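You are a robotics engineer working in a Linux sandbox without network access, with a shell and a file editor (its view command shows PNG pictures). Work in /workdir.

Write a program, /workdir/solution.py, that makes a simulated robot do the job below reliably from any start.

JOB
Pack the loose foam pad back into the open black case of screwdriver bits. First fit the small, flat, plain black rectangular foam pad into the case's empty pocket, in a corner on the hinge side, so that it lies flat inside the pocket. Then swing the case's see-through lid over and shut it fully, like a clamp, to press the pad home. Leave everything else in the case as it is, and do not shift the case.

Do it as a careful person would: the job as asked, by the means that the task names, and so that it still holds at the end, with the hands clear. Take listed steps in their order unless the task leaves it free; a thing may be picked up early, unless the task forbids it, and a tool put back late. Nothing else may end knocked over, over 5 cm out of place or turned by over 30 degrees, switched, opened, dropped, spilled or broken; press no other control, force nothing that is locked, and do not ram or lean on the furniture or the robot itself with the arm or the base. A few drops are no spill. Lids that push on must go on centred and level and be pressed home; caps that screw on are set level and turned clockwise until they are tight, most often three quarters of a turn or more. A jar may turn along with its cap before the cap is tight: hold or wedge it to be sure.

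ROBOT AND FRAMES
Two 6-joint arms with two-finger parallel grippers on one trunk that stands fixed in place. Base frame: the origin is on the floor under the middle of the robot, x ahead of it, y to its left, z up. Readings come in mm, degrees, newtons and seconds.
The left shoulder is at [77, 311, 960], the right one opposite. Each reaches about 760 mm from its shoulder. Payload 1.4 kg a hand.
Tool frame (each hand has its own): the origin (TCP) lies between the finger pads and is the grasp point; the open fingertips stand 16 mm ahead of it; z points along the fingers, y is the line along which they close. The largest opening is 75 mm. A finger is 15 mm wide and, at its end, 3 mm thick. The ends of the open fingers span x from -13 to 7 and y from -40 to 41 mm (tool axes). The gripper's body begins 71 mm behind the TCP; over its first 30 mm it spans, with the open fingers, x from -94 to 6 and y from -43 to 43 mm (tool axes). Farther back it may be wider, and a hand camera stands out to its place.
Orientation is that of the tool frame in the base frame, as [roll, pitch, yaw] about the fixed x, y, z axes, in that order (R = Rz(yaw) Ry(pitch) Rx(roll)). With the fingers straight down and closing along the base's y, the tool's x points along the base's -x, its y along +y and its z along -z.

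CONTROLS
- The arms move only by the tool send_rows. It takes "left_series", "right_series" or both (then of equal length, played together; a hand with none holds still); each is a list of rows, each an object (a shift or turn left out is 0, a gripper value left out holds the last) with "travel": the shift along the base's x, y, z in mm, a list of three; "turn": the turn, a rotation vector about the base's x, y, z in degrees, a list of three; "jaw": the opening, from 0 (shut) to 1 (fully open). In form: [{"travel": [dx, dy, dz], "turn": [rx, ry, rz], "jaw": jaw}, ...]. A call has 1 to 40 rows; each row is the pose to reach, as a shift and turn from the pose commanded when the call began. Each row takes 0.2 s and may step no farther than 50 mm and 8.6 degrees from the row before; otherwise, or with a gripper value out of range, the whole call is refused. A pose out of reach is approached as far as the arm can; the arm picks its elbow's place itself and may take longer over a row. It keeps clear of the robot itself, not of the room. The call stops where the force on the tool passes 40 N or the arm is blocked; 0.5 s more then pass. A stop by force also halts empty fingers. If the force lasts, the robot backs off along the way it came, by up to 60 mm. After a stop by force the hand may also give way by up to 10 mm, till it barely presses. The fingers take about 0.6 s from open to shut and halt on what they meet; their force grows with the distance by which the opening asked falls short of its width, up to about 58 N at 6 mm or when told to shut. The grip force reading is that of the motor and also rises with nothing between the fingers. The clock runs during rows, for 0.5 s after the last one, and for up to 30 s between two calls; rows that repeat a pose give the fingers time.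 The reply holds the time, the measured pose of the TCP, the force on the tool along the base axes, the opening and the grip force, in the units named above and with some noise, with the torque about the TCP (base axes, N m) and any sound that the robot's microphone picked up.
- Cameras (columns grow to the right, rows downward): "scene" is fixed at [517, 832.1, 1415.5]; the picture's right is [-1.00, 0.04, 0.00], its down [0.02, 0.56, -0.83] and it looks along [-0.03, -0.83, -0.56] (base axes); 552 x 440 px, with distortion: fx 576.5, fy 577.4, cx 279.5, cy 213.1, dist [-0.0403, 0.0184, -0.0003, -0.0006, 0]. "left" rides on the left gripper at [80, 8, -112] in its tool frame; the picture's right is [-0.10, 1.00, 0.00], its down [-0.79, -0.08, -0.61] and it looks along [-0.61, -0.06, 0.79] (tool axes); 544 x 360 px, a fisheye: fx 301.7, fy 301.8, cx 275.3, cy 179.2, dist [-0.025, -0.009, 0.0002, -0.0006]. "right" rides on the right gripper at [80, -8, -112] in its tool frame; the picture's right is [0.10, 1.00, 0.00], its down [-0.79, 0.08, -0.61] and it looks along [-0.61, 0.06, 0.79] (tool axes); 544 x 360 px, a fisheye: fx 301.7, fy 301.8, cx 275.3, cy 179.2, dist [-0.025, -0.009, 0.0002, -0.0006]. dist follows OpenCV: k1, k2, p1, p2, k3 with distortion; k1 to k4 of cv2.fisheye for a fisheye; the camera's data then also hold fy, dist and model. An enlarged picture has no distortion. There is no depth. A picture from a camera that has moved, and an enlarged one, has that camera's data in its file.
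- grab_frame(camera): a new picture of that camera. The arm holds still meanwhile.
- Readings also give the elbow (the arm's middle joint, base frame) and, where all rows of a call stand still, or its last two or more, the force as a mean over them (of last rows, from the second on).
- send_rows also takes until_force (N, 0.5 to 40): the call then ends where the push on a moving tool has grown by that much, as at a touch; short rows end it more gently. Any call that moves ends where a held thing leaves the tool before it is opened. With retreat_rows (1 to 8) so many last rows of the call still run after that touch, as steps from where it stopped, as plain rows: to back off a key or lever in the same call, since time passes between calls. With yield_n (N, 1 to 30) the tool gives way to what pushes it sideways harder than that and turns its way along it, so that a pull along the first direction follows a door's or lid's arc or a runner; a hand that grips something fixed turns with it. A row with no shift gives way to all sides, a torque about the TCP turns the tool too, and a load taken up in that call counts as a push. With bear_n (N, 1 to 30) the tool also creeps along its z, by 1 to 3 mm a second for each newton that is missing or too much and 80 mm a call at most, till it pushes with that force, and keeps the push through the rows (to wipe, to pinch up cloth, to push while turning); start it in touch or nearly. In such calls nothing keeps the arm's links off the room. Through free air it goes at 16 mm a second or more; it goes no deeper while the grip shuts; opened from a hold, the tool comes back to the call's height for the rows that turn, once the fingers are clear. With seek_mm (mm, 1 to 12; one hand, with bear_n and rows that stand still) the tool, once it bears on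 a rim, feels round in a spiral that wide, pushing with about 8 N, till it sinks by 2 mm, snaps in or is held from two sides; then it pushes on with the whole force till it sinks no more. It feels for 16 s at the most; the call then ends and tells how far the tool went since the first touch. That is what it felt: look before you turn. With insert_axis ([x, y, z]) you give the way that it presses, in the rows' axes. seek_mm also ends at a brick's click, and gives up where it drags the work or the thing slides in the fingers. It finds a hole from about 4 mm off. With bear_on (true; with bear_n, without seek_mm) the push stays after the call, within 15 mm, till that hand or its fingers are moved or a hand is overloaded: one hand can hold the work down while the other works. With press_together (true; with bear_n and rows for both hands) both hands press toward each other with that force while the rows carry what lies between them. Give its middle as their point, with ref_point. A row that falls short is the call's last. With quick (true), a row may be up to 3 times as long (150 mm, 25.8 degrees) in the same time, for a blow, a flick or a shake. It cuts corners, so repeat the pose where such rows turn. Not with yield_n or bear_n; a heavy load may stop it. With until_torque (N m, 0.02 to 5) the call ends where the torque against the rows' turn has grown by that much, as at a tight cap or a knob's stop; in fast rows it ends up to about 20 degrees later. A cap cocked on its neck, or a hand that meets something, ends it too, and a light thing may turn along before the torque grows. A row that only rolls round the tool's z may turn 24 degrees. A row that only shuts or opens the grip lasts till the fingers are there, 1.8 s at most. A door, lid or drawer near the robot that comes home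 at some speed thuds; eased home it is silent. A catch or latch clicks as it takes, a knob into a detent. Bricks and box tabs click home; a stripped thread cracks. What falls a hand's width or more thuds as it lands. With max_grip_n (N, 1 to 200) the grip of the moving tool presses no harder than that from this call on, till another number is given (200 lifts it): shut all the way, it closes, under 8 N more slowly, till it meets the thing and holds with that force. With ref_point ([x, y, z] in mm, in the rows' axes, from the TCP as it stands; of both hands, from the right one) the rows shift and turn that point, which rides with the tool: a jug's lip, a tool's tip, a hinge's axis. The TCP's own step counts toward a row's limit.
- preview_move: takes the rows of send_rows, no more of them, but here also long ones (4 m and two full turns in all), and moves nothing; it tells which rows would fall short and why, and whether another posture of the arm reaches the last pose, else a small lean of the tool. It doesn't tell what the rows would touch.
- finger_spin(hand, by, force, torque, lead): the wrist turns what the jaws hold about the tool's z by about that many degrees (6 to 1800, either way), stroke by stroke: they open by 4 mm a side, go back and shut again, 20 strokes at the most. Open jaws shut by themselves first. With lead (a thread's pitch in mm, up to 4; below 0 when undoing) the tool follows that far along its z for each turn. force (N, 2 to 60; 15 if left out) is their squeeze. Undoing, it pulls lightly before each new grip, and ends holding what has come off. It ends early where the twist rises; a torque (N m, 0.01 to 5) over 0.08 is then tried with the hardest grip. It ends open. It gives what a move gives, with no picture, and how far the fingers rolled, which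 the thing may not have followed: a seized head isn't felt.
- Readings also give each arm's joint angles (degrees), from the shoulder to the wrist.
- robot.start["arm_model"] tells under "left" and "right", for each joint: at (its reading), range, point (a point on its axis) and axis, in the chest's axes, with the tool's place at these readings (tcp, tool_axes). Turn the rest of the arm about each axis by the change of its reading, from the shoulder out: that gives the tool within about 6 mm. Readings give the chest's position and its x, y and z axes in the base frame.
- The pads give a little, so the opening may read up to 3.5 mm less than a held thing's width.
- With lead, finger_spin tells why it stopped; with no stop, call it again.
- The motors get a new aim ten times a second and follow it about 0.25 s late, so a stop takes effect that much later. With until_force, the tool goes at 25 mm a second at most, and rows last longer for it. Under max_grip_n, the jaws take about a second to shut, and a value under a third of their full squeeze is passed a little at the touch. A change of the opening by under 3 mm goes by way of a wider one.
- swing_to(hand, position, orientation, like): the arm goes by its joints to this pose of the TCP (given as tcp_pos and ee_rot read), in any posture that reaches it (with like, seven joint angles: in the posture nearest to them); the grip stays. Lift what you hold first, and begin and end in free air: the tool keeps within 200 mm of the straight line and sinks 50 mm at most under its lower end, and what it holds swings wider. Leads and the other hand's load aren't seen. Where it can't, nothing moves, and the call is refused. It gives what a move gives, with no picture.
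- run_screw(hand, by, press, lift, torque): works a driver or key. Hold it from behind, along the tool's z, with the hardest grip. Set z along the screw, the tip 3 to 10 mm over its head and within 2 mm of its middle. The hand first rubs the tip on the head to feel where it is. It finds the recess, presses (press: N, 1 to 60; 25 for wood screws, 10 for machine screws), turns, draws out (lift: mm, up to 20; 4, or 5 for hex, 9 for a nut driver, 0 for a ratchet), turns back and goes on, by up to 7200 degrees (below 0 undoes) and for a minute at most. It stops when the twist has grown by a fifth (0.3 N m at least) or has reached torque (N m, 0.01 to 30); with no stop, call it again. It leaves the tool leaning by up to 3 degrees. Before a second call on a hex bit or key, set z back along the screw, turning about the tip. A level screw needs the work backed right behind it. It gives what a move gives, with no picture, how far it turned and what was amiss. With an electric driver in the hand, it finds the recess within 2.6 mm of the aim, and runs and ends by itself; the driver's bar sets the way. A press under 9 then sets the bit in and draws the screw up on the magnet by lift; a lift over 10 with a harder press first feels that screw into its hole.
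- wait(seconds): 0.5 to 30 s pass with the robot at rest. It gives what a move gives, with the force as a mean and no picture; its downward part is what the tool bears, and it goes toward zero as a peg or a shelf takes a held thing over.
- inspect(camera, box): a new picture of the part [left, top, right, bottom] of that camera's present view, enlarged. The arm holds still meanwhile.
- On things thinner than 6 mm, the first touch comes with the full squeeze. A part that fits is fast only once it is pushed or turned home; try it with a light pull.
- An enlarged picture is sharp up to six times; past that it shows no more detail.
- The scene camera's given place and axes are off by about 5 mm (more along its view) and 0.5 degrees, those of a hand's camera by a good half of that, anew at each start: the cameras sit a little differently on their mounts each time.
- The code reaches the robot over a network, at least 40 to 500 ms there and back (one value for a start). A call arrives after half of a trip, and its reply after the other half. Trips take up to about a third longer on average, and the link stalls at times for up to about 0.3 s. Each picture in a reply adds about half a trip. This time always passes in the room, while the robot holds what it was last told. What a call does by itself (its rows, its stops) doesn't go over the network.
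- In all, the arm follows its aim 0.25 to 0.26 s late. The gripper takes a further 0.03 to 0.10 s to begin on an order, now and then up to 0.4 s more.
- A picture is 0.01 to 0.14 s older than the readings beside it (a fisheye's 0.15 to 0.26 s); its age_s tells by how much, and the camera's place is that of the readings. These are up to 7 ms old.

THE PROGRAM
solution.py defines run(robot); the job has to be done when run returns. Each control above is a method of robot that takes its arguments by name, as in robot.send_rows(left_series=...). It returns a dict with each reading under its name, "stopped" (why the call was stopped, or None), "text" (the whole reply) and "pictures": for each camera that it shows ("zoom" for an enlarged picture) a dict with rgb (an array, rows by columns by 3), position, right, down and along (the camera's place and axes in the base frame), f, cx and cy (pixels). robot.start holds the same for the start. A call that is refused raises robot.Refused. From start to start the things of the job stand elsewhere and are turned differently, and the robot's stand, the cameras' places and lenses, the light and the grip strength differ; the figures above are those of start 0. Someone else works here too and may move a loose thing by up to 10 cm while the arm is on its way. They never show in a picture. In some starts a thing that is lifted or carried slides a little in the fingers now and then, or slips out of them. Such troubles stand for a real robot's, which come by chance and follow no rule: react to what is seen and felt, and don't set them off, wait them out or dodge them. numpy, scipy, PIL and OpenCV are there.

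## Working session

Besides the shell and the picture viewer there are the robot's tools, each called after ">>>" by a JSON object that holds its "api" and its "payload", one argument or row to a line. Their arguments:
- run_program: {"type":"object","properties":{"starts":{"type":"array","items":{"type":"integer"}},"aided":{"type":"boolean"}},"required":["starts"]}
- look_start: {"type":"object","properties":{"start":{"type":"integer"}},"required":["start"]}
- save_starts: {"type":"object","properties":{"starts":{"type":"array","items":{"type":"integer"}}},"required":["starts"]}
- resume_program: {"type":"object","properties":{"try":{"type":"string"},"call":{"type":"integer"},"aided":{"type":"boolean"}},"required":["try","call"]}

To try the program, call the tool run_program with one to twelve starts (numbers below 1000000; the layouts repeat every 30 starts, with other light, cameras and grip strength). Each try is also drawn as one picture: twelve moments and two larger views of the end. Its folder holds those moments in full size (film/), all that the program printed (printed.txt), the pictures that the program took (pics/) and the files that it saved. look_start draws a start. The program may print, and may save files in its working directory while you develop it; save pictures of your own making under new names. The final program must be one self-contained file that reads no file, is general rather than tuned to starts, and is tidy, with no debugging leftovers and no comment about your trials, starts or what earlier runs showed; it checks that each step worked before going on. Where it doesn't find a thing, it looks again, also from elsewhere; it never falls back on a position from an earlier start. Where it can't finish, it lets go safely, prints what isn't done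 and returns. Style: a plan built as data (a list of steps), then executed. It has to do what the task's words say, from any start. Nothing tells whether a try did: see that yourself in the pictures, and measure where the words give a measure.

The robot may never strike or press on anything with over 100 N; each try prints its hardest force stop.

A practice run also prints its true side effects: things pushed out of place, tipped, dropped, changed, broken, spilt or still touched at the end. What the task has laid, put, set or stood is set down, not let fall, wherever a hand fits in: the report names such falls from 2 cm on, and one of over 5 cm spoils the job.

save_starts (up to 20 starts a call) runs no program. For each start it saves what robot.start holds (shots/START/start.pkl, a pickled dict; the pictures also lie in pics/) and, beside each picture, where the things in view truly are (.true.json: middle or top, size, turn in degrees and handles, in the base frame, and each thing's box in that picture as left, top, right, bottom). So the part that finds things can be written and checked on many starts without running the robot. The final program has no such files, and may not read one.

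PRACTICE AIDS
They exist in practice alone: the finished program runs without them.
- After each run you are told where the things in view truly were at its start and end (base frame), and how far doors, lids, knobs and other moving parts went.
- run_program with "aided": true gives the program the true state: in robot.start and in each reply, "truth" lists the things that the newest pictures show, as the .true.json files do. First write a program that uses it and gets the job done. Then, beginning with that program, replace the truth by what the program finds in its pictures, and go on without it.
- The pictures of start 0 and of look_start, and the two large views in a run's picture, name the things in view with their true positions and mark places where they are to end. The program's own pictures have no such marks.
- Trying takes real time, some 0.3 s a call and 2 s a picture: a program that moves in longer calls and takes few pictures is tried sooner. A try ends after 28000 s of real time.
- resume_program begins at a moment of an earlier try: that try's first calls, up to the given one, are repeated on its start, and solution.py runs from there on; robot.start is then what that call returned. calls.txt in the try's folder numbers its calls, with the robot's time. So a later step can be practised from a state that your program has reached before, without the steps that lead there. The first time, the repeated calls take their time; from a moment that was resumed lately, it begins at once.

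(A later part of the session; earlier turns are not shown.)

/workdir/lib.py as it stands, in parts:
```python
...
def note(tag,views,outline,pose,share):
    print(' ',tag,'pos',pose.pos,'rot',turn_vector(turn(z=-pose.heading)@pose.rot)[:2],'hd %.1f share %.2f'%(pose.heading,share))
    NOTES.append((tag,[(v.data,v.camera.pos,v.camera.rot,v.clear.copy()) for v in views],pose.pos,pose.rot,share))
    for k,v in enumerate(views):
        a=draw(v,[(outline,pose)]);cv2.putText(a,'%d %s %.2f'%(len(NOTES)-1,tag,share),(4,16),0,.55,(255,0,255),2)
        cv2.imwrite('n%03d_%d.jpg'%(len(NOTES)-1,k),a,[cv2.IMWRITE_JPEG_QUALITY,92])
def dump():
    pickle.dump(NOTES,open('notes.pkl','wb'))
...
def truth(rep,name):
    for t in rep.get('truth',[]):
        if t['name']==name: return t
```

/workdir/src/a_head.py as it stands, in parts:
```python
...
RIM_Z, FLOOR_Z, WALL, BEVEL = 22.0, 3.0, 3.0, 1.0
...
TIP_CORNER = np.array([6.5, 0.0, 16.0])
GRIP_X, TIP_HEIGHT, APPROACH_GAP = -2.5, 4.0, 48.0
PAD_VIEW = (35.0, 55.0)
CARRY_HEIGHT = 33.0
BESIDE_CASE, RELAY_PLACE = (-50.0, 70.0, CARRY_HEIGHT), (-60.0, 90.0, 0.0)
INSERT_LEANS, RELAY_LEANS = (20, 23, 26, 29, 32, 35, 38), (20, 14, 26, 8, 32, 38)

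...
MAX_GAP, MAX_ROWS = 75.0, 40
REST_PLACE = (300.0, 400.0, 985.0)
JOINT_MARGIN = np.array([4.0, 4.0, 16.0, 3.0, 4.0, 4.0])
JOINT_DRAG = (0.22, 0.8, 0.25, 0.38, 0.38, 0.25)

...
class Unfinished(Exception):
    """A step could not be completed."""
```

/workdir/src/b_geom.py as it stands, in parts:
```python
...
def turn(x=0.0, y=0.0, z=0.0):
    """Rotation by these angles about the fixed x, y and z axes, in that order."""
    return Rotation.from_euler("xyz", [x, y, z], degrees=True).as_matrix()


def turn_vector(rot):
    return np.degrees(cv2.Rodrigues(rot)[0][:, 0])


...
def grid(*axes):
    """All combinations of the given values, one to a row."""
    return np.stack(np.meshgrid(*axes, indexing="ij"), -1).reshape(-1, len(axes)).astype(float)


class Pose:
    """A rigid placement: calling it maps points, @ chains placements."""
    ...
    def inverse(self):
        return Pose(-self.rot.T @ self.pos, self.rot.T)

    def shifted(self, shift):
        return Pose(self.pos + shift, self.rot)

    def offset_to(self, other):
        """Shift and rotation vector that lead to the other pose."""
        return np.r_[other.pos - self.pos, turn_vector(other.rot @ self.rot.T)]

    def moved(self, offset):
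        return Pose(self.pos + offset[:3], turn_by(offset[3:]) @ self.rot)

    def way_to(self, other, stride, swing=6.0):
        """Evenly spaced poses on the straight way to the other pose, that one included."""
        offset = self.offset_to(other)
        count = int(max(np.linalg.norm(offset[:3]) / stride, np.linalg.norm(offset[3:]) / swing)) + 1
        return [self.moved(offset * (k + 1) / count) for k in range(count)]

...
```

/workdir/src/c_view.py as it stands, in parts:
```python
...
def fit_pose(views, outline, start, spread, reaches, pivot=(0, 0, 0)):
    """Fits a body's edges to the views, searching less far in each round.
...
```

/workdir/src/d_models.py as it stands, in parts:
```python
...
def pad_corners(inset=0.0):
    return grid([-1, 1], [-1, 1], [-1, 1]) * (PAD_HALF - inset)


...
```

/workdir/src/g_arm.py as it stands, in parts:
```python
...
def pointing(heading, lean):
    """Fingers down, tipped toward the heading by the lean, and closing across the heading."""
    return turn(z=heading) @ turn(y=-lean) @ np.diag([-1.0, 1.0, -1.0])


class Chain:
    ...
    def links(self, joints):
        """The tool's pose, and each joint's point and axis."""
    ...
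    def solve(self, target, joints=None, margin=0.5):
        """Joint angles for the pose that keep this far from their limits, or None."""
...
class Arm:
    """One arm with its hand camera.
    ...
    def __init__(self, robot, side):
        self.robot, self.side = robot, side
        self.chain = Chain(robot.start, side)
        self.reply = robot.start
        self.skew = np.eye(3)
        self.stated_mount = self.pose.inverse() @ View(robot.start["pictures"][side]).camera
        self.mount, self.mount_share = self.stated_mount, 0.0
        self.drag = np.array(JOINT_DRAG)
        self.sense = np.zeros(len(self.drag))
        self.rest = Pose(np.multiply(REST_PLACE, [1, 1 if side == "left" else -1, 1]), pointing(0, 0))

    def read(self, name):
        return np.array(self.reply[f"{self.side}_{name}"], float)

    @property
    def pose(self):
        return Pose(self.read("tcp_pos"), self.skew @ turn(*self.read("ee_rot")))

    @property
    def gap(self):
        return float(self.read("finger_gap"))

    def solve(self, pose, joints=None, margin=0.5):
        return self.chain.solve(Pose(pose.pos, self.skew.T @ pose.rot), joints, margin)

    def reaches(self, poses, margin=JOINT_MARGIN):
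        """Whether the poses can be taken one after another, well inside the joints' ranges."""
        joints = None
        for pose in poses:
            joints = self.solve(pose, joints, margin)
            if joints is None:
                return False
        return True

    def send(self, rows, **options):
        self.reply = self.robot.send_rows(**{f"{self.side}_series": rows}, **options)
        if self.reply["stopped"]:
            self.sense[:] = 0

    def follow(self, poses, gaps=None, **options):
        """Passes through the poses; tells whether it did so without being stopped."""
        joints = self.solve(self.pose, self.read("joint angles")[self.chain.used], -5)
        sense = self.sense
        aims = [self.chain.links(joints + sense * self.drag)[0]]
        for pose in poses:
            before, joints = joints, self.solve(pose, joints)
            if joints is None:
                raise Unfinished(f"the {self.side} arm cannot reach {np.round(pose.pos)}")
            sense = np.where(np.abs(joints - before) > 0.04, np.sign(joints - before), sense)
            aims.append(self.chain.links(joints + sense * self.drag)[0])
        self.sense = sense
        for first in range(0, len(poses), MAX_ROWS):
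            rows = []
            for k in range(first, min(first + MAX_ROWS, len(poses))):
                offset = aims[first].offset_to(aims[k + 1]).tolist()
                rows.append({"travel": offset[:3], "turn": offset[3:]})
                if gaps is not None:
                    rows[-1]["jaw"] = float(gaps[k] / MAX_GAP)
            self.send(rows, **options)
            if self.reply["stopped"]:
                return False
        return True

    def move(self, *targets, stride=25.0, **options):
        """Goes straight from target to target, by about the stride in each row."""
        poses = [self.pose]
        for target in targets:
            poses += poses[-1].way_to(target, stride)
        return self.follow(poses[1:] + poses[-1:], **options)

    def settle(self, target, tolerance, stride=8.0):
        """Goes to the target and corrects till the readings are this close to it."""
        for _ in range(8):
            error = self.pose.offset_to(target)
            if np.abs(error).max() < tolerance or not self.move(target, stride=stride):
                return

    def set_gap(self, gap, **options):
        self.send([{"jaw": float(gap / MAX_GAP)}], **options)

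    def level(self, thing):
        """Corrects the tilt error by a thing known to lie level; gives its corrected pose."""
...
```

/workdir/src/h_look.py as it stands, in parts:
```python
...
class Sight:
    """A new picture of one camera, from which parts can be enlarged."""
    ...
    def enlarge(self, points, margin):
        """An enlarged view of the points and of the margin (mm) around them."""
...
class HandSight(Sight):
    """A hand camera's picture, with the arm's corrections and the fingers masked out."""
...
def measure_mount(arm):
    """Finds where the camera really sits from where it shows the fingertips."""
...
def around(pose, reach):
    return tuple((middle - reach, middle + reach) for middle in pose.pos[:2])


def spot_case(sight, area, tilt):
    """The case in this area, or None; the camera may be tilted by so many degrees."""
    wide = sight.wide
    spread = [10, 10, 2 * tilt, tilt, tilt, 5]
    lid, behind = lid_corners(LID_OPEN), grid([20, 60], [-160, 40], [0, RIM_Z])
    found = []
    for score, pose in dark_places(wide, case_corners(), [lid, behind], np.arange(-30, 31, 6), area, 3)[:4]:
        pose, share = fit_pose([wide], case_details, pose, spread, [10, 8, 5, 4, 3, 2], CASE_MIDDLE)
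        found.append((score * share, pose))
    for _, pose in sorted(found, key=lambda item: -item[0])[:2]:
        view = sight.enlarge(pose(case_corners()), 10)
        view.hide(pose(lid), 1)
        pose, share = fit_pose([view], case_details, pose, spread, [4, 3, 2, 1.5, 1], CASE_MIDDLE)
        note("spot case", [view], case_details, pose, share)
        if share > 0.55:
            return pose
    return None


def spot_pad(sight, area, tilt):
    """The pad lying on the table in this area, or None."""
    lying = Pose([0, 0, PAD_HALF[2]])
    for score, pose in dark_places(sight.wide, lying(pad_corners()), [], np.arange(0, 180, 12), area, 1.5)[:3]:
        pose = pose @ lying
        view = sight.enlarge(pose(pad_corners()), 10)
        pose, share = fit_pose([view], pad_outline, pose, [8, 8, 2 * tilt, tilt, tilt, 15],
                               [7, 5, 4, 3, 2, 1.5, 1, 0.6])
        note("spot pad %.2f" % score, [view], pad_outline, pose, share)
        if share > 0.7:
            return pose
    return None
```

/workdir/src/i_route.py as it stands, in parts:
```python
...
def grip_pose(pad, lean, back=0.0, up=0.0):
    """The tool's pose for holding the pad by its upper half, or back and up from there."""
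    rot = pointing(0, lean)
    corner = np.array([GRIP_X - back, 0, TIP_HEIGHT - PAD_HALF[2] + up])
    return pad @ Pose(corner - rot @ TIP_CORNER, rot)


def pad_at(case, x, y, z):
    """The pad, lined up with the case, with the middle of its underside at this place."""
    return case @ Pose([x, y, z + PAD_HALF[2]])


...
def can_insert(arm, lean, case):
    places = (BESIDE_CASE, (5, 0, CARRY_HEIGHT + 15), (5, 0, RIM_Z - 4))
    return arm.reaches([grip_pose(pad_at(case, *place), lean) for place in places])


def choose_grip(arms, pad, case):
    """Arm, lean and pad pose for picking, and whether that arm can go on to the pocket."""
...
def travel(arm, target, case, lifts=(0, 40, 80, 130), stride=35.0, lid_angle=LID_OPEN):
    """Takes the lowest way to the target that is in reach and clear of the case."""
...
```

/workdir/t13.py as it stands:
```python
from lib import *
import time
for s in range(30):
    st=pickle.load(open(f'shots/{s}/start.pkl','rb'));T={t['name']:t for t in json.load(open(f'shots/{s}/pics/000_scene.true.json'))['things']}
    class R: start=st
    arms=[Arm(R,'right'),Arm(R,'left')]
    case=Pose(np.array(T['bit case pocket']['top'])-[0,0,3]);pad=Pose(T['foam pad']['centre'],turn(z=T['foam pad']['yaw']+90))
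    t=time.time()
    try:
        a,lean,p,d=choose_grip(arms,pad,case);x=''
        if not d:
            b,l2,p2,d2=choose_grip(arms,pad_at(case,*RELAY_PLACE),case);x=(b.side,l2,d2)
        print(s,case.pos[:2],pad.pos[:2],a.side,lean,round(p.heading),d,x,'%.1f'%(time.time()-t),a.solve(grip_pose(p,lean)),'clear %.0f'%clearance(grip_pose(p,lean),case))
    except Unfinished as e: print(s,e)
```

View /workdir/pics/a.png

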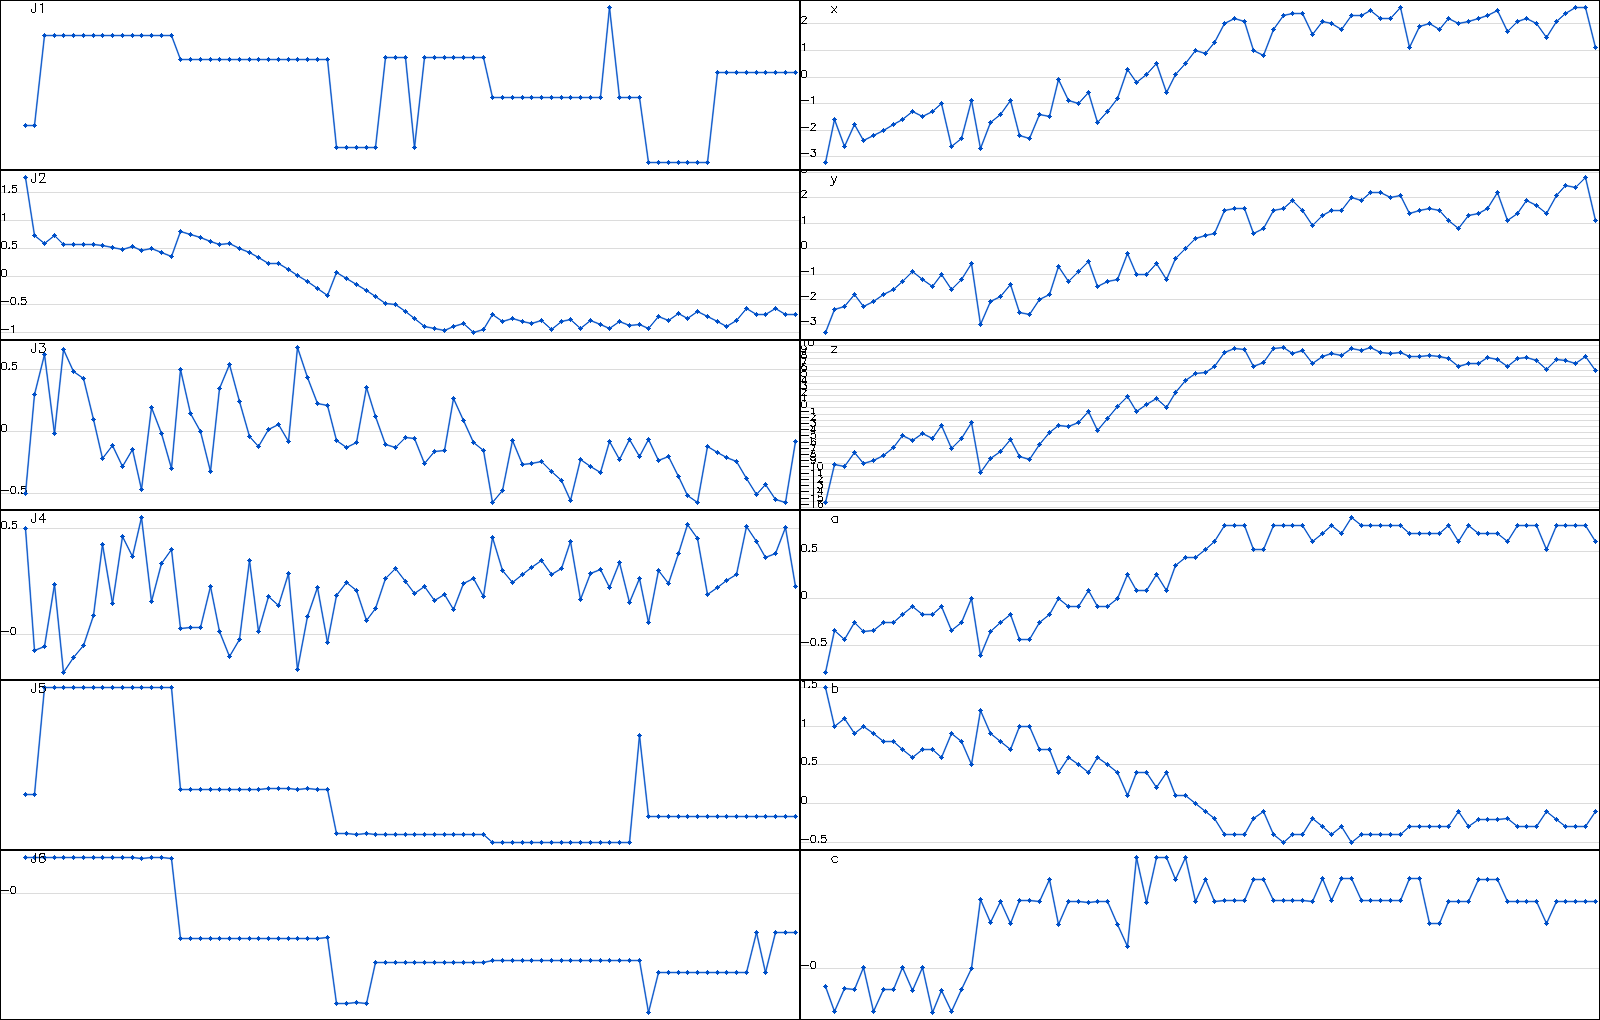

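```bash
cd /workdir && python - <<'E'
s=open('src/g_arm.py').read()
i=s.index('    def send(self');j=s.index('    def set_gap')
s=s[:i]+'''    def send(self, rows, **options):
        self.reply = self.robot.send_rows(**{f"{self.side}_series": rows}, **options)

    def drive(self, path, gaps=None, **options):
        """Takes the joints along the path; tells whether that went without a stop."""
        start = anchor = self.joints
        sense, aims = np.zeros(len(start), int), []
        for joints in path:
            turned = np.abs(joints - anchor) > 0.05
            sense = np.where(turned, np.sign(joints - anchor), sense).astype(int)
            anchor = np.where(turned, joints, anchor)
            aims.append(joints + self.bias + sense * self.drag)
        for first in range(0, len(aims), MAX_ROWS):
            rows = []
            for k, aim in enumerate(aims[first:first + MAX_ROWS], first):
                offset = self.command.offset_to(self.chain.links(aim)[0])
                rows.append({"travel": offset[:3].tolist(), "turn": offset[3:].tolist()})
                if gaps is not None:
                    rows[-1]["jaw"] = float(gaps[k] / MAX_GAP)
            self.send(rows, **options)
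            if self.reply["stopped"] or "out of reach" in self.reply["text"]:
                self.command = self.stated_pose
                return False
            self.command = self.command.moved(offset)
        short = np.clip((path[-1] - self.joints) * np.abs(sense), -0.3, 0.3)
        self.short, self.sense = path[-1] - self.joints, sense
        self.bias = np.clip(self.bias + 0.5 * short, -0.8, 0.8)
        return True

    def follow(self, poses, gaps=None, **options):
        path = [self.joints]
        for pose in poses:
            path.append(self.solve(pose, path[-1]))
            if path[-1] is None:
                raise Unfinished(f"the {self.side} arm cannot reach {np.round(pose.pos)}")
        return self.drive(path[1:], gaps, **options)

    def move(self, *targets, stride=25.0, **options):
        """Goes straight from target to target, by about the stride in each row."""
        poses = [self.pose]
        for target in targets:
            poses += poses[-1].way_to(target, stride)
        return self.follow(poses[1:] + poses[-1:], **options)

    def rates(self, point):
        """How far a point of the tool goes for a degree of each joint."""
        _, points, axes = self.chain.links(self.joints)
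        return np.radians(np.cross(axes, point - points))

'''+s[j:]
s=s.replace('''        self.sense = np.zeros(len(self.drag))
''','''        self.bias = np.zeros(len(self.drag))
        self.command = self.stated_pose
''')
s=s.replace('''    @property
    def pose(self):
        return Pose(self.read("tcp_pos"), self.skew @ turn(*self.read("ee_rot")))
''','''    @property
    def stated_pose(self):
        return Pose(self.read("tcp_pos"), turn(*self.read("ee_rot")))

    @property
    def pose(self):
        return Pose(self.stated_pose.pos, self.skew @ self.stated_pose.rot)

    @property
    def joints(self):
        stated = self.read("joint angles")[self.chain.used]
        solved = self.chain.solve(self.stated_pose, stated, -5)
        return stated if solved is None else solved
''')
open('src/g_arm.py','w').write(s)
s=open('src/a_head.py').read()
s=s.replace('JOINT_DRAG = (0.22, 0.8, 0.25, 0.38, 0.38, 0.25)','JOINT_DRAG = (0.18, 0.75, 0.25, 0.32, 0.32, 0.25)')
open('src/a_head.py','w').write(s)
E
cat > solution.py <<'E'
import sys;sys.path.insert(0,'/workdir')
from lib import *
def run(robot):
    A=Arm(robot,'right');rng=np.random.default_rng(0)
    for j3 in (42,55,80):
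        for x in np.arange(650,300,-1.):
            T0=Pose([x,30,790],pointing(0,30));q=A.solve(T0)
            if q is not None and q[2]>j3: break
        print('J3',j3,x)
        for rep in range(4):
            T=T0.shifted(np.r_[rng.uniform(-3,3,2),0])
            A.move(T.shifted([-30,40,10]));A.move(T,stride=10);print(' arrive',A.pose.offset_to(T),A.short,A.sense)
            out=[]
            for k in range(6):
                J=A.rates(A.pose.pos)
                d=np.linalg.solve(J[[1,3,4]].T,T.pos-A.pose.pos);miss=(d[1:]@J[[3,4]]);miss=miss-J[1]*miss[2]/J[1,2]
                out.append(miss[:2])
                if np.abs(miss).max()<.4: break
                q=A.joints;q[[3,4]]+=d[1:];back=np.array([0,0,0,1,1,0.])*.8
                A.drive([q-back,q-back/2,q,q])
            print('   nudges',*out,'bias',A.bias)
            p0=A.pose.pos;J=A.rates(p0);q=A.joints;dq=np.array([0,-8/J[1,2],0,0,0,0])
            A.drive([q+dq*k/4 for k in (0.2,1,2,3,4,4)]);m=A.pose.pos-p0
            print('   descent dz %.1f'%m[2],'off line',(m-J[1]*m[2]/J[1,2])[:2],'dq',A.joints-q)
E
echo
```

```text
(no output)
```

>>> {"api": "run_program", "payload": {
  "starts": [8],
  "aided": true
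}}

```text
start 8: the program ran to its end; ended at 150 s after 84 calls; force stops 0; side effects: none; picture: runs/015_start8/film.png
truly, at the start (base frame, mm): foam pad middle [457.0, 83.0, 724.0], turned -114.0 degrees; bit case pocket top [542.0, -90.0, 723.0], turned -90.0 degrees; bit case lid middle [607.0, -150.0, 778.0], turned to 123.8 degrees (shut 0.0, open 180.0); blue brush middle [370.0, 513.0, 723.0], turned -82.0 degrees; plastic spudger middle [410.0, 510.0, 722.0], turned -94.0 degrees; alcohol pad middle [490.0, 500.0, 734.0], turned -90.0 degrees; small opening pick middle [490.0, -89.0, 733.0], turned -90.0 degrees; bit magnetiser middle [497.0, -90.0, 727.0], turned -90.0 degrees; bit case middle [521.0, -160.0, 731.0], turned -90.0 degrees; microfibre cloth middle [424.0, 698.0, 721.0]; power adapter middle [625.0, -150.0, 749.0], turned 0.0 degrees
truly, at the end (base frame, mm): foam pad middle [457.0, 83.0, 724.0], turned -114.0 degrees; bit case pocket top [542.0, -90.0, 723.0], turned -90.0 degrees; bit case lid middle [607.0, -150.0, 778.0], turned to 123.8 degrees (shut 0.0, open 180.0); small opening pick middle [490.0, -89.0, 733.0], turned -90.0 degrees; bit magnetiser middle [497.0, -90.0, 727.0], turned -90.0 degrees; cross bit middle [483.0, -117.0, 737.0], turned -90.0 degrees; cross bit middle [495.0, -117.0, 737.0], turned -90.0 degrees; cross bit middle [483.0, -125.0, 737.0], turned -90.0 degrees; cross bit middle [508.0, -117.0, 737.0], turned -90.0 degrees; cross bit middle [495.0, -125.0, 737.0], turned -90.0 degrees; cross bit middle [520.0, -117.0, 737.0], turned -90.0 degrees; cross bit middle [508.0, -125.0, 737.0], turned -90.0 degrees; cross bit middle [483.0, -133.0, 737.0], turned -90.0 degrees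; cross bit middle [495.0, -133.0, 737.0], turned -90.0 degrees; cross bit middle [532.0, -117.0, 737.0], turned -90.0 degrees; cross bit middle [508.0, -133.0, 737.0], turned -90.0 degrees
truly, parts that move: bit case lid turns from 0 (shut) to 180 (open) degrees: 123.8 at the start, 123.8 to 123.8 on the way, 123.8 at the end
descent dz -6.6 off line [-0.31 -0.61] dq [-0.06  0.24  0.89 -0.57 -0.09  0.03]
J3 55 518.0
 arrive [ 0.06  0.61  1.6   0.09 -0.1   0.25] [ 0.03 -0.21  0.08 -0.07 -0.09 -0.21] [-1 -1  1 -1 -1 -1]
   nudges [-0.33  0.29] bias [-0.03  0.15 -0.39  0.11  0.03 -0.15]
   descent dz -8.0 off line [-0.74  0.48] dq [ 0.09  0.7   0.3  -0.21  0.02 -0.02]
 arrive [-1.1   0.52  1.   -0.09  0.1   0.05] [ 0.12 -0.1  -0.09  0.33  0.03  0.06] [-1 -1  1 -1 -1 -1]
   nudges [-1.35  0.32] [ 0.77 -0.12] [-0.33 -0.36] bias [ 0.01  0.06 -0.59  0.27 -0.04 -0.01]
   descent dz -6.6 off line [0.43 0.28] dq [-0.02  0.76 -0.11 -0.04 -0.04 -0.  ]
 arrive [-1.16 -1.6  -0.4  -0.17  0.2   0.2 ] [-0.07 -0.31  0.64 -0.15 -0.1  -0.26] [-1 -1  1 -1 -1 -1]
   nudges [-1.06 -1.52] [0.75 0.32] [ 0.55 -0.28] [0.67 0.34] [0.65 0.07] [-0.25 -0.21] bias [-0.04  0.1  -0.29  0.08  0.05 -0.09]
   descent dz -7.5 off line [0.15 0.77] dq [ 0.04  0.78  0.06 -0.22 -0.01  0.06]
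 arrive [ 0.08  0.65  2.    0.17 -0.1   0.2 ] [ 0.01 -0.28  0.13 -0.08 -0.14 -0.15] [-1 -1  1 -1 -1 -1]
   nudges [-0.42  0.26] [0.8  0.18] [0.92 0.91] [0.27 0.67] [0.89 0.01] [0.64 0.24] bias [ 0.03 -0.01 -0.25  0.12 -0.04 -0.03]
   descent dz -4.3 off line [-0.39 -0.22] dq [ 0.01  0.25  0.43 -0.3   0.   -0.05]
J3 80 447.0
 arrive [-0.32  0.15  0.9  -0.09 -0.1   0.05] [ 0.08 -0.13  0.04  0.07  0.13 -0.02] [-1 -1  1 -1 -1 -1]
   nudges [-0.55 -0.07] [-0.12 -0.64] [0.35 0.23] bias [ 0.09 -0.02 -0.17  0.25  0.01  0.07]
   descent dz -6.5 off line [-0.45  0.38] dq [ 0.06  0.68  0.19 -0.2  -0.03  0.02]
 arrive [ 0.8  -0.76  2.5   0.17 -0.2  -0.  ] [-0.13 -0.46  0.31 -0.16 -0.04 -0.13] [-1 -1  1 -1 -1 -1]
   nudges [ 0.16 -1.38] [ 0.2  -0.64] [ 0.42 -0.51] [0.39 0.46] [0.37 0.55] [1.37 0.86] bias [-0.   -0.05 -0.06 -0.03  0.1  -0.06]
   descent dz -7.0 off line [-0.17  0.58] dq [ 0.02  0.69  0.32 -0.46 -0.15 -0.15]
 arrive [-0.83  0.05  0.7   0.26  0.1   0.05] [-0.02 -0.29  0.36 -0.16 -0.26  0.04] [-1 -1  1 -1 -1 -1]
   nudges [-1.01 -0.13] [-0.21 -0.72] [1.05 0.85] [1.03 0.94] [1.46 1.28] [0.69 1.72] bias [-0.05 -0.19  0.08 -0.09 -0.17 -0.09]
   descent dz -6.6 off line [0.34 0.58] dq [-0.04  0.72  0.18 -0.4  -0.22 -0.13]
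 arrive [ 0.02 -0.72  0.9  -0.09 -0.   -0.15] [-0.03 -0.12 -0.01  0.22  0.1   0.09] [-1 -1  1 -1 -1 -1]
   nudges [-0.2  -0.94] [ 0.44 -0.68] [1.04 0.52] [ 0.62 -0.21] [ 0.07 -0.76] [0.14 0.72] bias [ 0.03 -0.11 -0.03  0.03  0.18  0.05]
   descent dz -8.4 off line [-0.79 -0.56] dq [ 0.01  0.87  0.19  0.01 -0.04 -0.14]
```

```bash
cd /workdir && python - <<'E'
s=open('src/g_arm.py').read()
s=s.replace('''        short = np.clip((path[-1] - self.joints) * np.abs(sense), -0.3, 0.3)
        self.short, self.sense = path[-1] - self.joints, sense
        self.bias = np.clip(self.bias + 0.5 * short, -0.8, 0.8)
''','''        short = np.clip(path[-1] - self.joints, -0.3, 0.3)
        self.bias = np.clip(self.bias + 0.25 * short * np.abs(sense), -0.8, 0.8)
        self.drag = np.clip(self.drag + 0.15 * short * sense, 0.5 * JOINT_DRAG, 1.5 * JOINT_DRAG)
''')
s=s.replace('self.drag = np.array(JOINT_DRAG)','self.drag = JOINT_DRAG')
s=s.replace('''        start = anchor = self.joints
        sense, aims = np.zeros(len(start), int), []''','''        anchor = self.joints
        sense, aims = np.zeros(len(anchor)), []''').replace('sense).astype(int)','sense)')
i=s.index('    def rates');j=s.index('    def set_gap')
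s=s[:i]+'''    def settle(self, target, miss, tries=8):
        """Goes to the target, again and again till miss(pose) is under 1; tells whether it is."""
        for _ in range(tries):
            if miss(self.pose) < 1 or not self.move(target, stride=6):
                break
            trace("settle", self.pose.offset_to(target))
        return miss(self.pose) < 1

    def sinking(self):
        """The tool's shift for each mm that it sinks when only the shoulder turns, and that turn."""
        tool, points, axes = self.chain.links(self.joints)
        rate = np.radians(np.cross(axes[1], tool.pos - points[1]))
        return rate / -rate[2], np.eye(len(axes))[1] / -rate[2]

    def sink(self, depth):
        """Lowers the tool by the shoulder alone, so that no other joint can stick or jump."""
        joints, step = self.joints, self.sinking()[1]
        depths = np.linspace(0, depth, int(abs(depth) / 1.5) + 2)[1:]
        return self.drive([joints + step * d for d in [*depths, depth]])

'''+s[j:]
open('src/g_arm.py','w').write(s)
s=open('src/a_head.py').read()
s=s.replace('JOINT_DRAG = (0.18, 0.75, 0.25, 0.32, 0.32, 0.25)','JOINT_DRAG = np.array([0.18, 0.75, 0.25, 0.32, 0.32, 0.25])').replace('4.0, 4.0, 16.0, 3.0','4.0, 4.0, 42.0, 3.0').replace('32, 35, 38), (20','32, 35, 38, 41, 44), (20').replace('TIP_HEIGHT, APPROACH_GAP = -2.5, 4.0','TIP_HEIGHT, APPROACH_GAP = -2.5, 4.5')
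open('src/a_head.py','w').write(s)
s=open('src/i_route.py').read()
s=s.replace('places = (BESIDE_CASE, (5, 0, CARRY_HEIGHT + 15), (5, 0, RIM_Z - 4))','places = (BESIDE_CASE, (0, 0, CARRY_HEIGHT))')
open('src/i_route.py','w').write(s)
E
cat >> lib.py <<'E'
def trace(*a): print('   ',*a)
E
OMP_NUM_THREADS=1 python t13.py
```

```text
0 [592. -40.] [560. 192.] left 44 -44 True  0.3 [  5.75  48.83 101.93  -7.94  64.52 -29.56] clear 188
1 [542. -40.] [486.  39.] right 20 63 True  0.0 [ 37.75  68.05  53.18  40.55  81.61 -23.9 ] clear 35
2 [542. -40.] [555. 242.] left 32 -43 True  0.2 [  2.51  50.57  91.2   12.81  69.87 -35.91] clear 215
3 [492. -90.] [485. 139.] left 32 19 True  0.2 [ 25.77  43.93 104.4    7.74 111.91  40.07] clear 152
4 [592. -40.] [510. 196.] left 44 -58 True  0.3 [  3.62  44.28 109.86  -3.48  55.62 -45.12] clear 200
5 [542. -90.] [521.  -6.] right 29 -33 True  0.1 [ 37.13  71.89  45.99  51.45 117.12  67.55] clear 34
6 [542.  10.] [514. 245.] left 23 -70 True  0.1 [  3.78  50.84  87.24  32.2   69.05 -64.42] clear 179
7 [492. -40.] [471. 242.] left 23 -37 True  0.1 [  6.14  40.15 109.34  10.49  78.44 -28.81] clear 206
8 [542. -90.] [457.  83.] right 38 -24 True  0.3 [ 51.52  72.25  47.41  49.29 126.59  71.85] clear 125
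9 [542. -90.] [468. 124.] right 35 4 True  0.2 [ 50.76  70.92  50.7   32.76 114.7   41.07] clear 153
10 [542.  10.] [553. 239.] left 23 84 True  0.0 [ 10.17  66.2   56.26  59.3  112.93  94.53] clear 77
11 [542. -40.] [459. 183.] left 32 70 True  0.2 [ 24.08  49.02  92.28  41.25 121.91  94.82] clear 80
12 [542. -90.] [490. 101.] right 38 -6 True  0.3 [ 49.    71.97  49.2   34.68 120.29  48.37] clear 136
13 [592.  10.] [589. 187.] left 35 41 True  0.1 [ 18.04  62.01  68.11  30.06 119.46  53.78] clear 56
14 [492. -40.] [394. 152.] right 23 63 True  0.1 [53.07 68.79 52.47 36.07 86.14 -9.15] clear 94
15 [542.  10.] [552. 183.] left 23 10 True  0.0 [14.64 55.48 79.04 24.39 99.38 22.9 ] clear 108
16 [592. -90.] [557.  39.] right 44 -17 True  0.2 [ 41.88  74.37  46.64  32.47 126.49  50.  ] clear 80
17 [492. -40.] [417. 112.] left 23 -56 True  0.1 [ 25.84  38.38 112.9    8.56  78.68 -28.14] clear 102
18 [542.  10.] [494. 279.] left 23 60 True  0.0 [  6.03  46.74  95.32  28.15 110.92  64.22] clear 135
19 [492.  10.] [478. 260.] left 20 -10 True  0.0 [  5.28  41.71 105.95  12.41  88.38  -4.44] clear 178
20 [542. -90.] [544. 147.] right 44 44 True  0.2 [42.51 75.79 46.75 13.46 88.97 -1.07] clear 91
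21 [592. -90.] [471. -49.] right 26 66 True  0.0 [ 28.76  50.09  90.34  18.35  74.61 -34.35] clear 27
22 [542. -90.] [423.  47.] right 20 -43 True  0.0 [ 45.68  66.22  56.02  57.28 109.99  88.59] clear 98
23 [492. -90.] [444. 140.] left 32 -14 True  0.1 [ 23.96  35.92 122.28  -9.82  95.26   8.47] clear 174
24 [492. -90.] [392.  86.] right 20 37 True  0.0 [49.72 58.05 73.42 28.98 94.32 11.98] clear 112
25 [492. -40.] [462. 135.] left 23 1 True  0.1 [ 23.82  42.85 104.24  11.85  99.44  23.06] clear 115
26 [492. -90.] [500. 116.] left 32 -97 True  0.1 [ 16.02  56.33  77.75  40.33  58.45 -79.4 ] clear 148
27 [542. -40.] [505. 161.] left 32 -28 True  0.1 [ 15.88  43.1  107.66  -2.18  83.62 -10.32] clear 147
28 [492.  10.] [329. 181.] right 20 45 True  0.0 [61.32 69.65 50.03 41.06 95.52 15.38] clear 132
29 [542. -40.] [395.  52.] right 20 18 True  0.0 [47.44 53.96 81.39 27.05 99.68 27.93] clear 70
```

```bash
cd /workdir && cat > solution.py <<'E'
import sys;sys.path.insert(0,'/workdir')
from lib import *
def run(robot):
    try: go(robot)
    finally: dump()
def go(robot):
    arms=[Arm(robot,'right'),Arm(robot,'left')]
    sight=Sight(robot,'scene')
    case=spot_case(sight,WORK_AREA,.1);pad=spot_pad(sight,WORK_AREA,.1)
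    A,lean,pad,direct=choose_grip(arms,pad,case);print(A.side,lean,direct);hd=pad.rot[:,0]
    for a in arms:
        if a is not A: a.move(a.rest,stride=40)
    def settle(T,xy,z): A.settle(T,lambda p:np.abs(p.offset_to(T)/[xy,xy,z,1,1,1]).max())
    def look_pad(pad,tag):
        s=HandSight(A);v=s.enlarge(pad(pad_corners()),8)
        p,sh=fit_pose([v],pad_outline,pad,[4,4,4,3,3,3],[6,4,3,2,1.5,1,.6,.5]);note(tag,[v],pad_outline,p,sh)
        rel=p.inverse()@s.tool;print('    tips in pad frame',rel([[6.5,-A.gap/2,16],[6.5,A.gap/2,16]]).ravel(),'gap',A.gap,A.read('finger_force'))
        assert sh>.5
        return p,s
    A.set_gap(50);travel(A,grip_pose(pad,lean,35,55),case)
    measure_mount(A);print('mount',(A.mount@A.stated_mount.inverse()).pos)
    pad=A.level(spot_pad(HandSight(A),around(pad,130),4));print('skew',turn_vector(A.skew),pad.pos)
    if pad.rot[:,0]@hd<0: pad=pad@Pose(rot=turn(z=180))
    A.move(grip_pose(pad,lean,0,18),stride=12)
    A.mount_share=0;measure_mount(A);print('mount',(A.mount@A.stated_mount.inverse()).pos)
    pad=A.level(look_pad(pad,'hover')[0]);print('skew',turn_vector(A.skew),pad.pos)
    A.set_gap(44)
    settle(grip_pose(pad,lean),1.5,.6)
    pad=A.level(look_pad(pad,'low')[0]);print('skew',turn_vector(A.skew),pad.pos)
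    settle(grip_pose(pad,lean),1.5,.6)
    pad,s=look_pad(pad,'at')
    A.set_gap(0,max_grip_n=10)
    pad,s=look_pad(pad,'gripped');held=s.tool.inverse()@pad
    A.move(A.pose.shifted([0,0,30]),stride=6)
    pad,s=look_pad(A.pose@held,'lifted');held=s.tool.inverse()@pad;print('held',held.pos,turn_vector(held.rot.T@pointing(0,lean).T))
    def over(x,y,z): return pad_at(case,x,y,z)@held.inverse()
    travel(A,over(-50,70,33),case,stride=12)
    pad,s=look_pad(A.pose@held,'beside');held=s.tool.inverse()@pad;print('held',held.pos,turn_vector(held.rot.T@pointing(0,lean).T))
    s.covers.append(pad(pad_corners()))
    case=A.level(spot_case(s,around(case,60),4));print('skew',turn_vector(A.skew),case.pos)
    for p in((-20,35,33),(0,0,31),(0,0,25),(0,0,25),None):
        if p and p[2]>26: A.move(over(*p),stride=8)
        elif p: settle(over(*p).shifted(-3.5*A.sinking()[0]*[1,1,0]),.5,1.5)
        else: A.sink((case.inverse()@A.pose@held).pos[2]-4.5-16);trace('sunk',A.read('contact_force'),A.read('mean force'))
        s=HandSight(A);pad=s.tool@held
        v=s.enlarge(pad(pad_corners()),8);q,sh=fit_pose([v],pad_outline,pad,[1,1,1,1,1,1],[1.5,1,.6,.5]);note('pad',[v],pad_outline,q,sh)
        s.covers.append(pad(pad_corners()))
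        V=[s.wide,s.enlarge(case(grid([-70,25],[-25,20],[0,22])),3)]
        c,sh=fit_pose(V,case_details,case,[3,3,3,2,2,2],[4,3,2,1.5,1,.7,.7],CASE_MIDDLE);note('case',V,case_details,c,sh)
        rel=c.inverse()@pad
        r=robot.grab_frame(camera=A.side);tp=truth(r,'foam pad')
        print('  >> rel',rel.pos-[0,0,4.5],turn_vector(rel.rot),'true',tp and (np.array(tp['centre'])-POCKET(robot)-[0,0,1.5],tp['yaw'],tp['tilt']))
        case=A.level(c);print('skew',turn_vector(A.skew),case.pos)
    A.set_gap(35)
    s=HandSight(A);note('released',[s.enlarge(case(grid([-25,25],[-20,20],[0,22])),5)],pad_outline,case@Pose([0,0,7.5]),0)
    A.sink(-12)
    for p in((0,0,45),(15,0,80)):
        A.move(over(*p))
        s=HandSight(A);note('after',[s.enlarge(case(grid([-25,25],[-20,20],[0,22])),5)],pad_outline,case@Pose([0,0,7.5]),0)
def POCKET(robot): return np.array(truth(robot.start,'bit case pocket')['top'])
E
echo
```

```text
(no output)
```

>>> {"api": "run_program", "payload": {
  "starts": [29],
  "aided": true
}}

```text
start 29: the program crashed; ended at 6 s after 4 calls; force stops 0; side effects: none; picture: runs/016_start29/film.png
truly, at the start (base frame, mm): foam pad middle [395.0, 52.0, 724.0], turned 108.0 degrees; bit case pocket top [542.0, -40.0, 723.0], turned -90.0 degrees; bit case lid middle [607.0, -100.0, 778.0], turned to 123.8 degrees (shut 0.0, open 180.0); small opening pick middle [490.0, -39.0, 733.0], turned -90.0 degrees; bit magnetiser middle [497.0, -40.0, 727.0], turned -90.0 degrees; star bit middle [495.0, -99.0, 737.0], turned -90.0 degrees; flat bit middle [483.0, -163.0, 737.0], turned -90.0 degrees; square bit middle [483.0, -155.0, 737.0], turned -90.0 degrees; flat bit middle [483.0, -171.0, 737.0], turned -90.0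 degrees; square bit middle [483.0, -147.0, 737.0], turned -90.0 degrees; square bit middle [483.0, -139.0, 737.0], turned -90.0 degrees; hex bit middle [483.0, -131.0, 737.0], turned -90.0 degrees; star bit middle [508.0, -91.0, 737.0], turned -90.0 degrees; hex bit middle [483.0, -115.0, 737.0], turned -90.0 degrees; star bit middle [495.0, -107.0, 737.0], turned -90.0 degrees; star bit middle [508.0, -99.0, 737.0], turned -90.0 degrees
truly, at the end (base frame, mm): foam pad middle [395.0, 52.0, 724.0], turned 108.0 degrees; bit case pocket top [542.0, -40.0, 723.0], turned -90.0 degrees; bit case lid middle [607.0, -100.0, 778.0], turned to 123.8 degrees (shut 0.0, open 180.0); small opening pick middle [490.0, -39.0, 733.0], turned -90.0 degrees; bit magnetiser middle [497.0, -40.0, 727.0], turned -90.0 degrees; star bit middle [495.0, -99.0, 737.0], turned -90.0 degrees; flat bit middle [483.0, -163.0, 737.0], turned -90.0 degrees; square bit middle [483.0, -155.0, 737.0], turned -90.0 degrees; flat bit middle [483.0, -171.0, 737.0], turned -90.0 degrees; square bit middle [483.0, -147.0, 737.0], turned -90.0 degrees; square bit middle [483.0, -139.0, 737.0], turned -90.0 degrees; hex bit middle [483.0, -131.0, 737.0], turned -90.0 degrees; star bit middle [508.0, -91.0, 737.0], turned -90.0 degrees; hex bit middle [483.0, -115.0, 737.0], turned -90.0 degrees; star bit middle [495.0, -107.0, 737.0], turned -90.0 degrees; star bit middle [508.0, -99.0, 737.0], turned -90.0 degrees
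truly, parts that move: bit case lid turns from 0 (shut) to 180 (open) degrees: 123.8 at the start, 123.8 to 123.8 on the way, 123.8 at the end
  spot case pos [547.79 -27.24 720.07] rot [ 0.02 -0.04] hd -0.8 share 0.67
  spot pad 0.92 pos [398.56  68.74 724.5 ] rot [ 0.01 -0.01] hd 17.3 share 0.50
  spot pad 0.27 pos [428.39 399.3  724.49] rot [0. 0.] hd 53.4 share 0.30
Traceback (most recent call last):
  File "solution.py", line 4, in run
    try: go(robot)
         ~~^^^^^^^
  File "solution.py", line 10, in go
    A,lean,pad,direct=choose_grip(arms,pad,case);print(A.side,lean,direct);hd=pad.rot[:,0]
                      ~~~~~~~~~~~^^^^^^^^^^^^^^^
  File "<string>", line 699, in choose_grip
TypeError: unsupported operand type(s) for @: 'NoneType' and 'Pose'
```

```bash
cd /workdir && python - <<'E'
s=open('src/h_look.py').read()
s=s.replace('[10, 10, 2 * tilt, tilt, tilt, 5]','[12, 12, 10, tilt, tilt, 5]').replace('[8, 8, 2 * tilt, tilt, tilt, 15]','[12, 12, 10, tilt, tilt, 15]')
s+='''def on_table(pose, height):
    return Pose([*pose.pos[:2], TABLE_Z + height], turn(z=pose.heading))


'''
open('src/h_look.py','w').write(s)
s=open('solution.py').read()
s=s.replace("case=spot_case(sight,WORK_AREA,.1);pad=spot_pad(sight,WORK_AREA,.1)","case=on_table(spot_case(sight,WORK_AREA,.7),0);pad=on_table(spot_pad(sight,WORK_AREA,.7),4.5)")
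open('solution.py','w').write(s)
E
```

```text
(no output)
```

>>> {"api": "run_program", "payload": {
  "starts": [29],
  "aided": true
}}

```text
start 29: the program crashed; ended at 35 s after 35 calls; force stops 0; side effects: case foam is still touched; picture: runs/017_start29/film.png
truly, at the start (base frame, mm): foam pad middle [395.0, 52.0, 724.0], turned 108.0 degrees; bit case pocket top [542.0, -40.0, 723.0], turned -90.0 degrees; bit case lid middle [607.0, -100.0, 778.0], turned to 123.8 degrees (shut 0.0, open 180.0); small opening pick middle [490.0, -39.0, 733.0], turned -90.0 degrees; bit magnetiser middle [497.0, -40.0, 727.0], turned -90.0 degrees; star bit middle [495.0, -99.0, 737.0], turned -90.0 degrees; flat bit middle [483.0, -163.0, 737.0], turned -90.0 degrees; square bit middle [483.0, -155.0, 737.0], turned -90.0 degrees; flat bit middle [483.0, -171.0, 737.0], turned -90.0 degrees; square bit middle [483.0, -147.0, 737.0], turned -90.0 degrees; square bit middle [483.0, -139.0, 737.0], turned -90.0 degrees; hex bit middle [483.0, -131.0, 737.0], turned -90.0 degrees; star bit middle [508.0, -91.0, 737.0], turned -90.0 degrees; hex bit middle [483.0, -115.0, 737.0], turned -90.0 degrees; star bit middle [495.0, -107.0, 737.0], turned -90.0 degrees; star bit middle [508.0, -99.0, 737.0], turned -90.0 degrees
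truly, at the end (base frame, mm): foam pad middle [487.0, 38.0, 759.0], turned 92.0 degrees; bit case pocket top [542.0, -40.0, 723.0], turned -90.0 degrees; bit case lid middle [607.0, -100.0, 778.0], turned to 123.8 degrees (shut 0.0, open 180.0); small opening pick middle [490.0, -39.0, 733.0], turned -90.0 degrees; bit magnetiser middle [497.0, -40.0, 727.0], turned -90.0 degrees; cross bit middle [483.0, -67.0, 737.0], turned -90.0 degrees; cross bit middle [495.0, -67.0, 737.0], turned -90.0 degrees; cross bit middle [508.0, -67.0, 737.0], turned -90.0 degrees; cross bit middle [520.0, -67.0, 737.0], turned -90.0 degrees; cross bit middle [483.0, -75.0, 737.0], turned -90.0 degrees; cross bit middle [495.0, -75.0, 737.0], turned -90.0 degrees; cross bit middle [532.0, -67.0, 737.0], turned -90.0 degrees; cross bit middle [508.0, -75.0, 737.0], turned -90.0 degrees; cross bit middle [520.0, -75.0, 737.0], turned -90.0 degrees; cross bit middle [544.0, -67.0, 737.0], turned -90.0 degrees; cross bit middle [483.0, -83.0, 737.0], turned -90.0 degrees
truly, parts that move: bit case lid turns from 0 (shut) to 180 (open) degrees: 123.8 at the start, 123.8 to 123.8 on the way, 123.8 at the end
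  spot case pos [541.75 -37.55 729.2 ] rot [1.   0.39] hd 0.1 share 0.93
  spot pad 0.92 pos [394.33  54.38 735.71] rot [ 0.47 -0.07] hd 17.4 share 0.92
right 20 True
  fingers pos [357.64  45.48 793.76] rot [-177.37    0.  ] hd -162.5 share 1.00
mount [ 0.39 -2.49 -2.78]
  spot pad 0.67 pos [394.41  47.43 721.8 ] rot [0.14 1.32] hd 16.3 share 1.00
skew [ 0.24 -1.31  0.  ] [396.1   47.74 722.68]
  fingers pos [393.24  46.71 756.67] rot [-177.23    0.03] hd -163.4 share 0.98
mount [ 0.39 -2.47 -2.96]
  hover pos [396.9   47.42 723.4 ] rot [ 0.07 -0.1 ] hd 15.9 share 1.00
    tips in pad frame [ -4.19 -24.7   16.27  -4.73  25.39  16.17] gap 50.1 0.0
skew [ 0.14 -1.23  0.  ] [396.85  47.36 723.39]
    settle [ 0.86  0.55  1.85  0.21 -0.02 -0.08]
    settle [ 1.26  0.15  0.75  0.09 -0.26 -0.24]
    settle [ 0.86  0.05  0.45  0.3   0.01 -0.04]
  low pos [397.26  48.22 723.73] rot [-0.03  0.04] hd 15.9 share 1.00
    tips in pad frame [ -3.79 -22.36  -0.92  -3.81  21.64  -1.12] gap 44.0 0.1
skew [ 0.19 -1.26  0.  ] [397.27  48.23 723.73]
    settle [ 0.57  0.32  0.79  0.02 -0.14 -0.15]
    settle [-0.03  0.02 -0.81  0.26  0.04  0.15]
    settle [-0.73 -0.78  0.09 -0.22  0.32  0.11]
  at pos [397.03  48.06 723.54] rot [-0.01 -0.03] hd 15.9 share 1.00
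    tips in pad frame [ -1.36 -20.67   0.06  -1.28  23.33   0.16] gap 44.0 0.0
  gripped pos [396.93  49.12 724.5 ] rot [0.32 0.11] hd 16.0 share 0.89
    tips in pad frame [ -1.65 -15.27  -0.94  -1.55  15.43  -1.05] gap 30.7 8.1
  lifted pos [396.01  48.66 752.31] rot [0.39 0.17] hd 16.0 share 1.00
    tips in pad frame [ -1.8  -15.25  -0.96  -1.72  15.45  -1.08] gap 30.7 8.0
held [ 4.5  -0.09 15.66] [-0.22 -0.49 -0.16]
  beside pos [490.44  33.74 758.04] rot [0.2  0.23] hd 0.5 share 1.00
    tips in pad frame [ -1.78 -15.27  -0.77  -1.7   15.44  -0.9 ] gap 30.7 8.0
held [ 4.58 -0.09 15.82] [-0.22 -0.48 -0.14]
Traceback (most recent call last):
  File "solution.py", line 4, in run
    try: go(robot)
         ~~^^^^^^^
  File "solution.py", line 40, in go
    case=A.level(spot_case(s,around(case,60),4));print('skew',turn_vector(A.skew),case.pos)
  File "<string>", line 549, in level
AttributeError: 'NoneType' object has no attribute 'heading'
```

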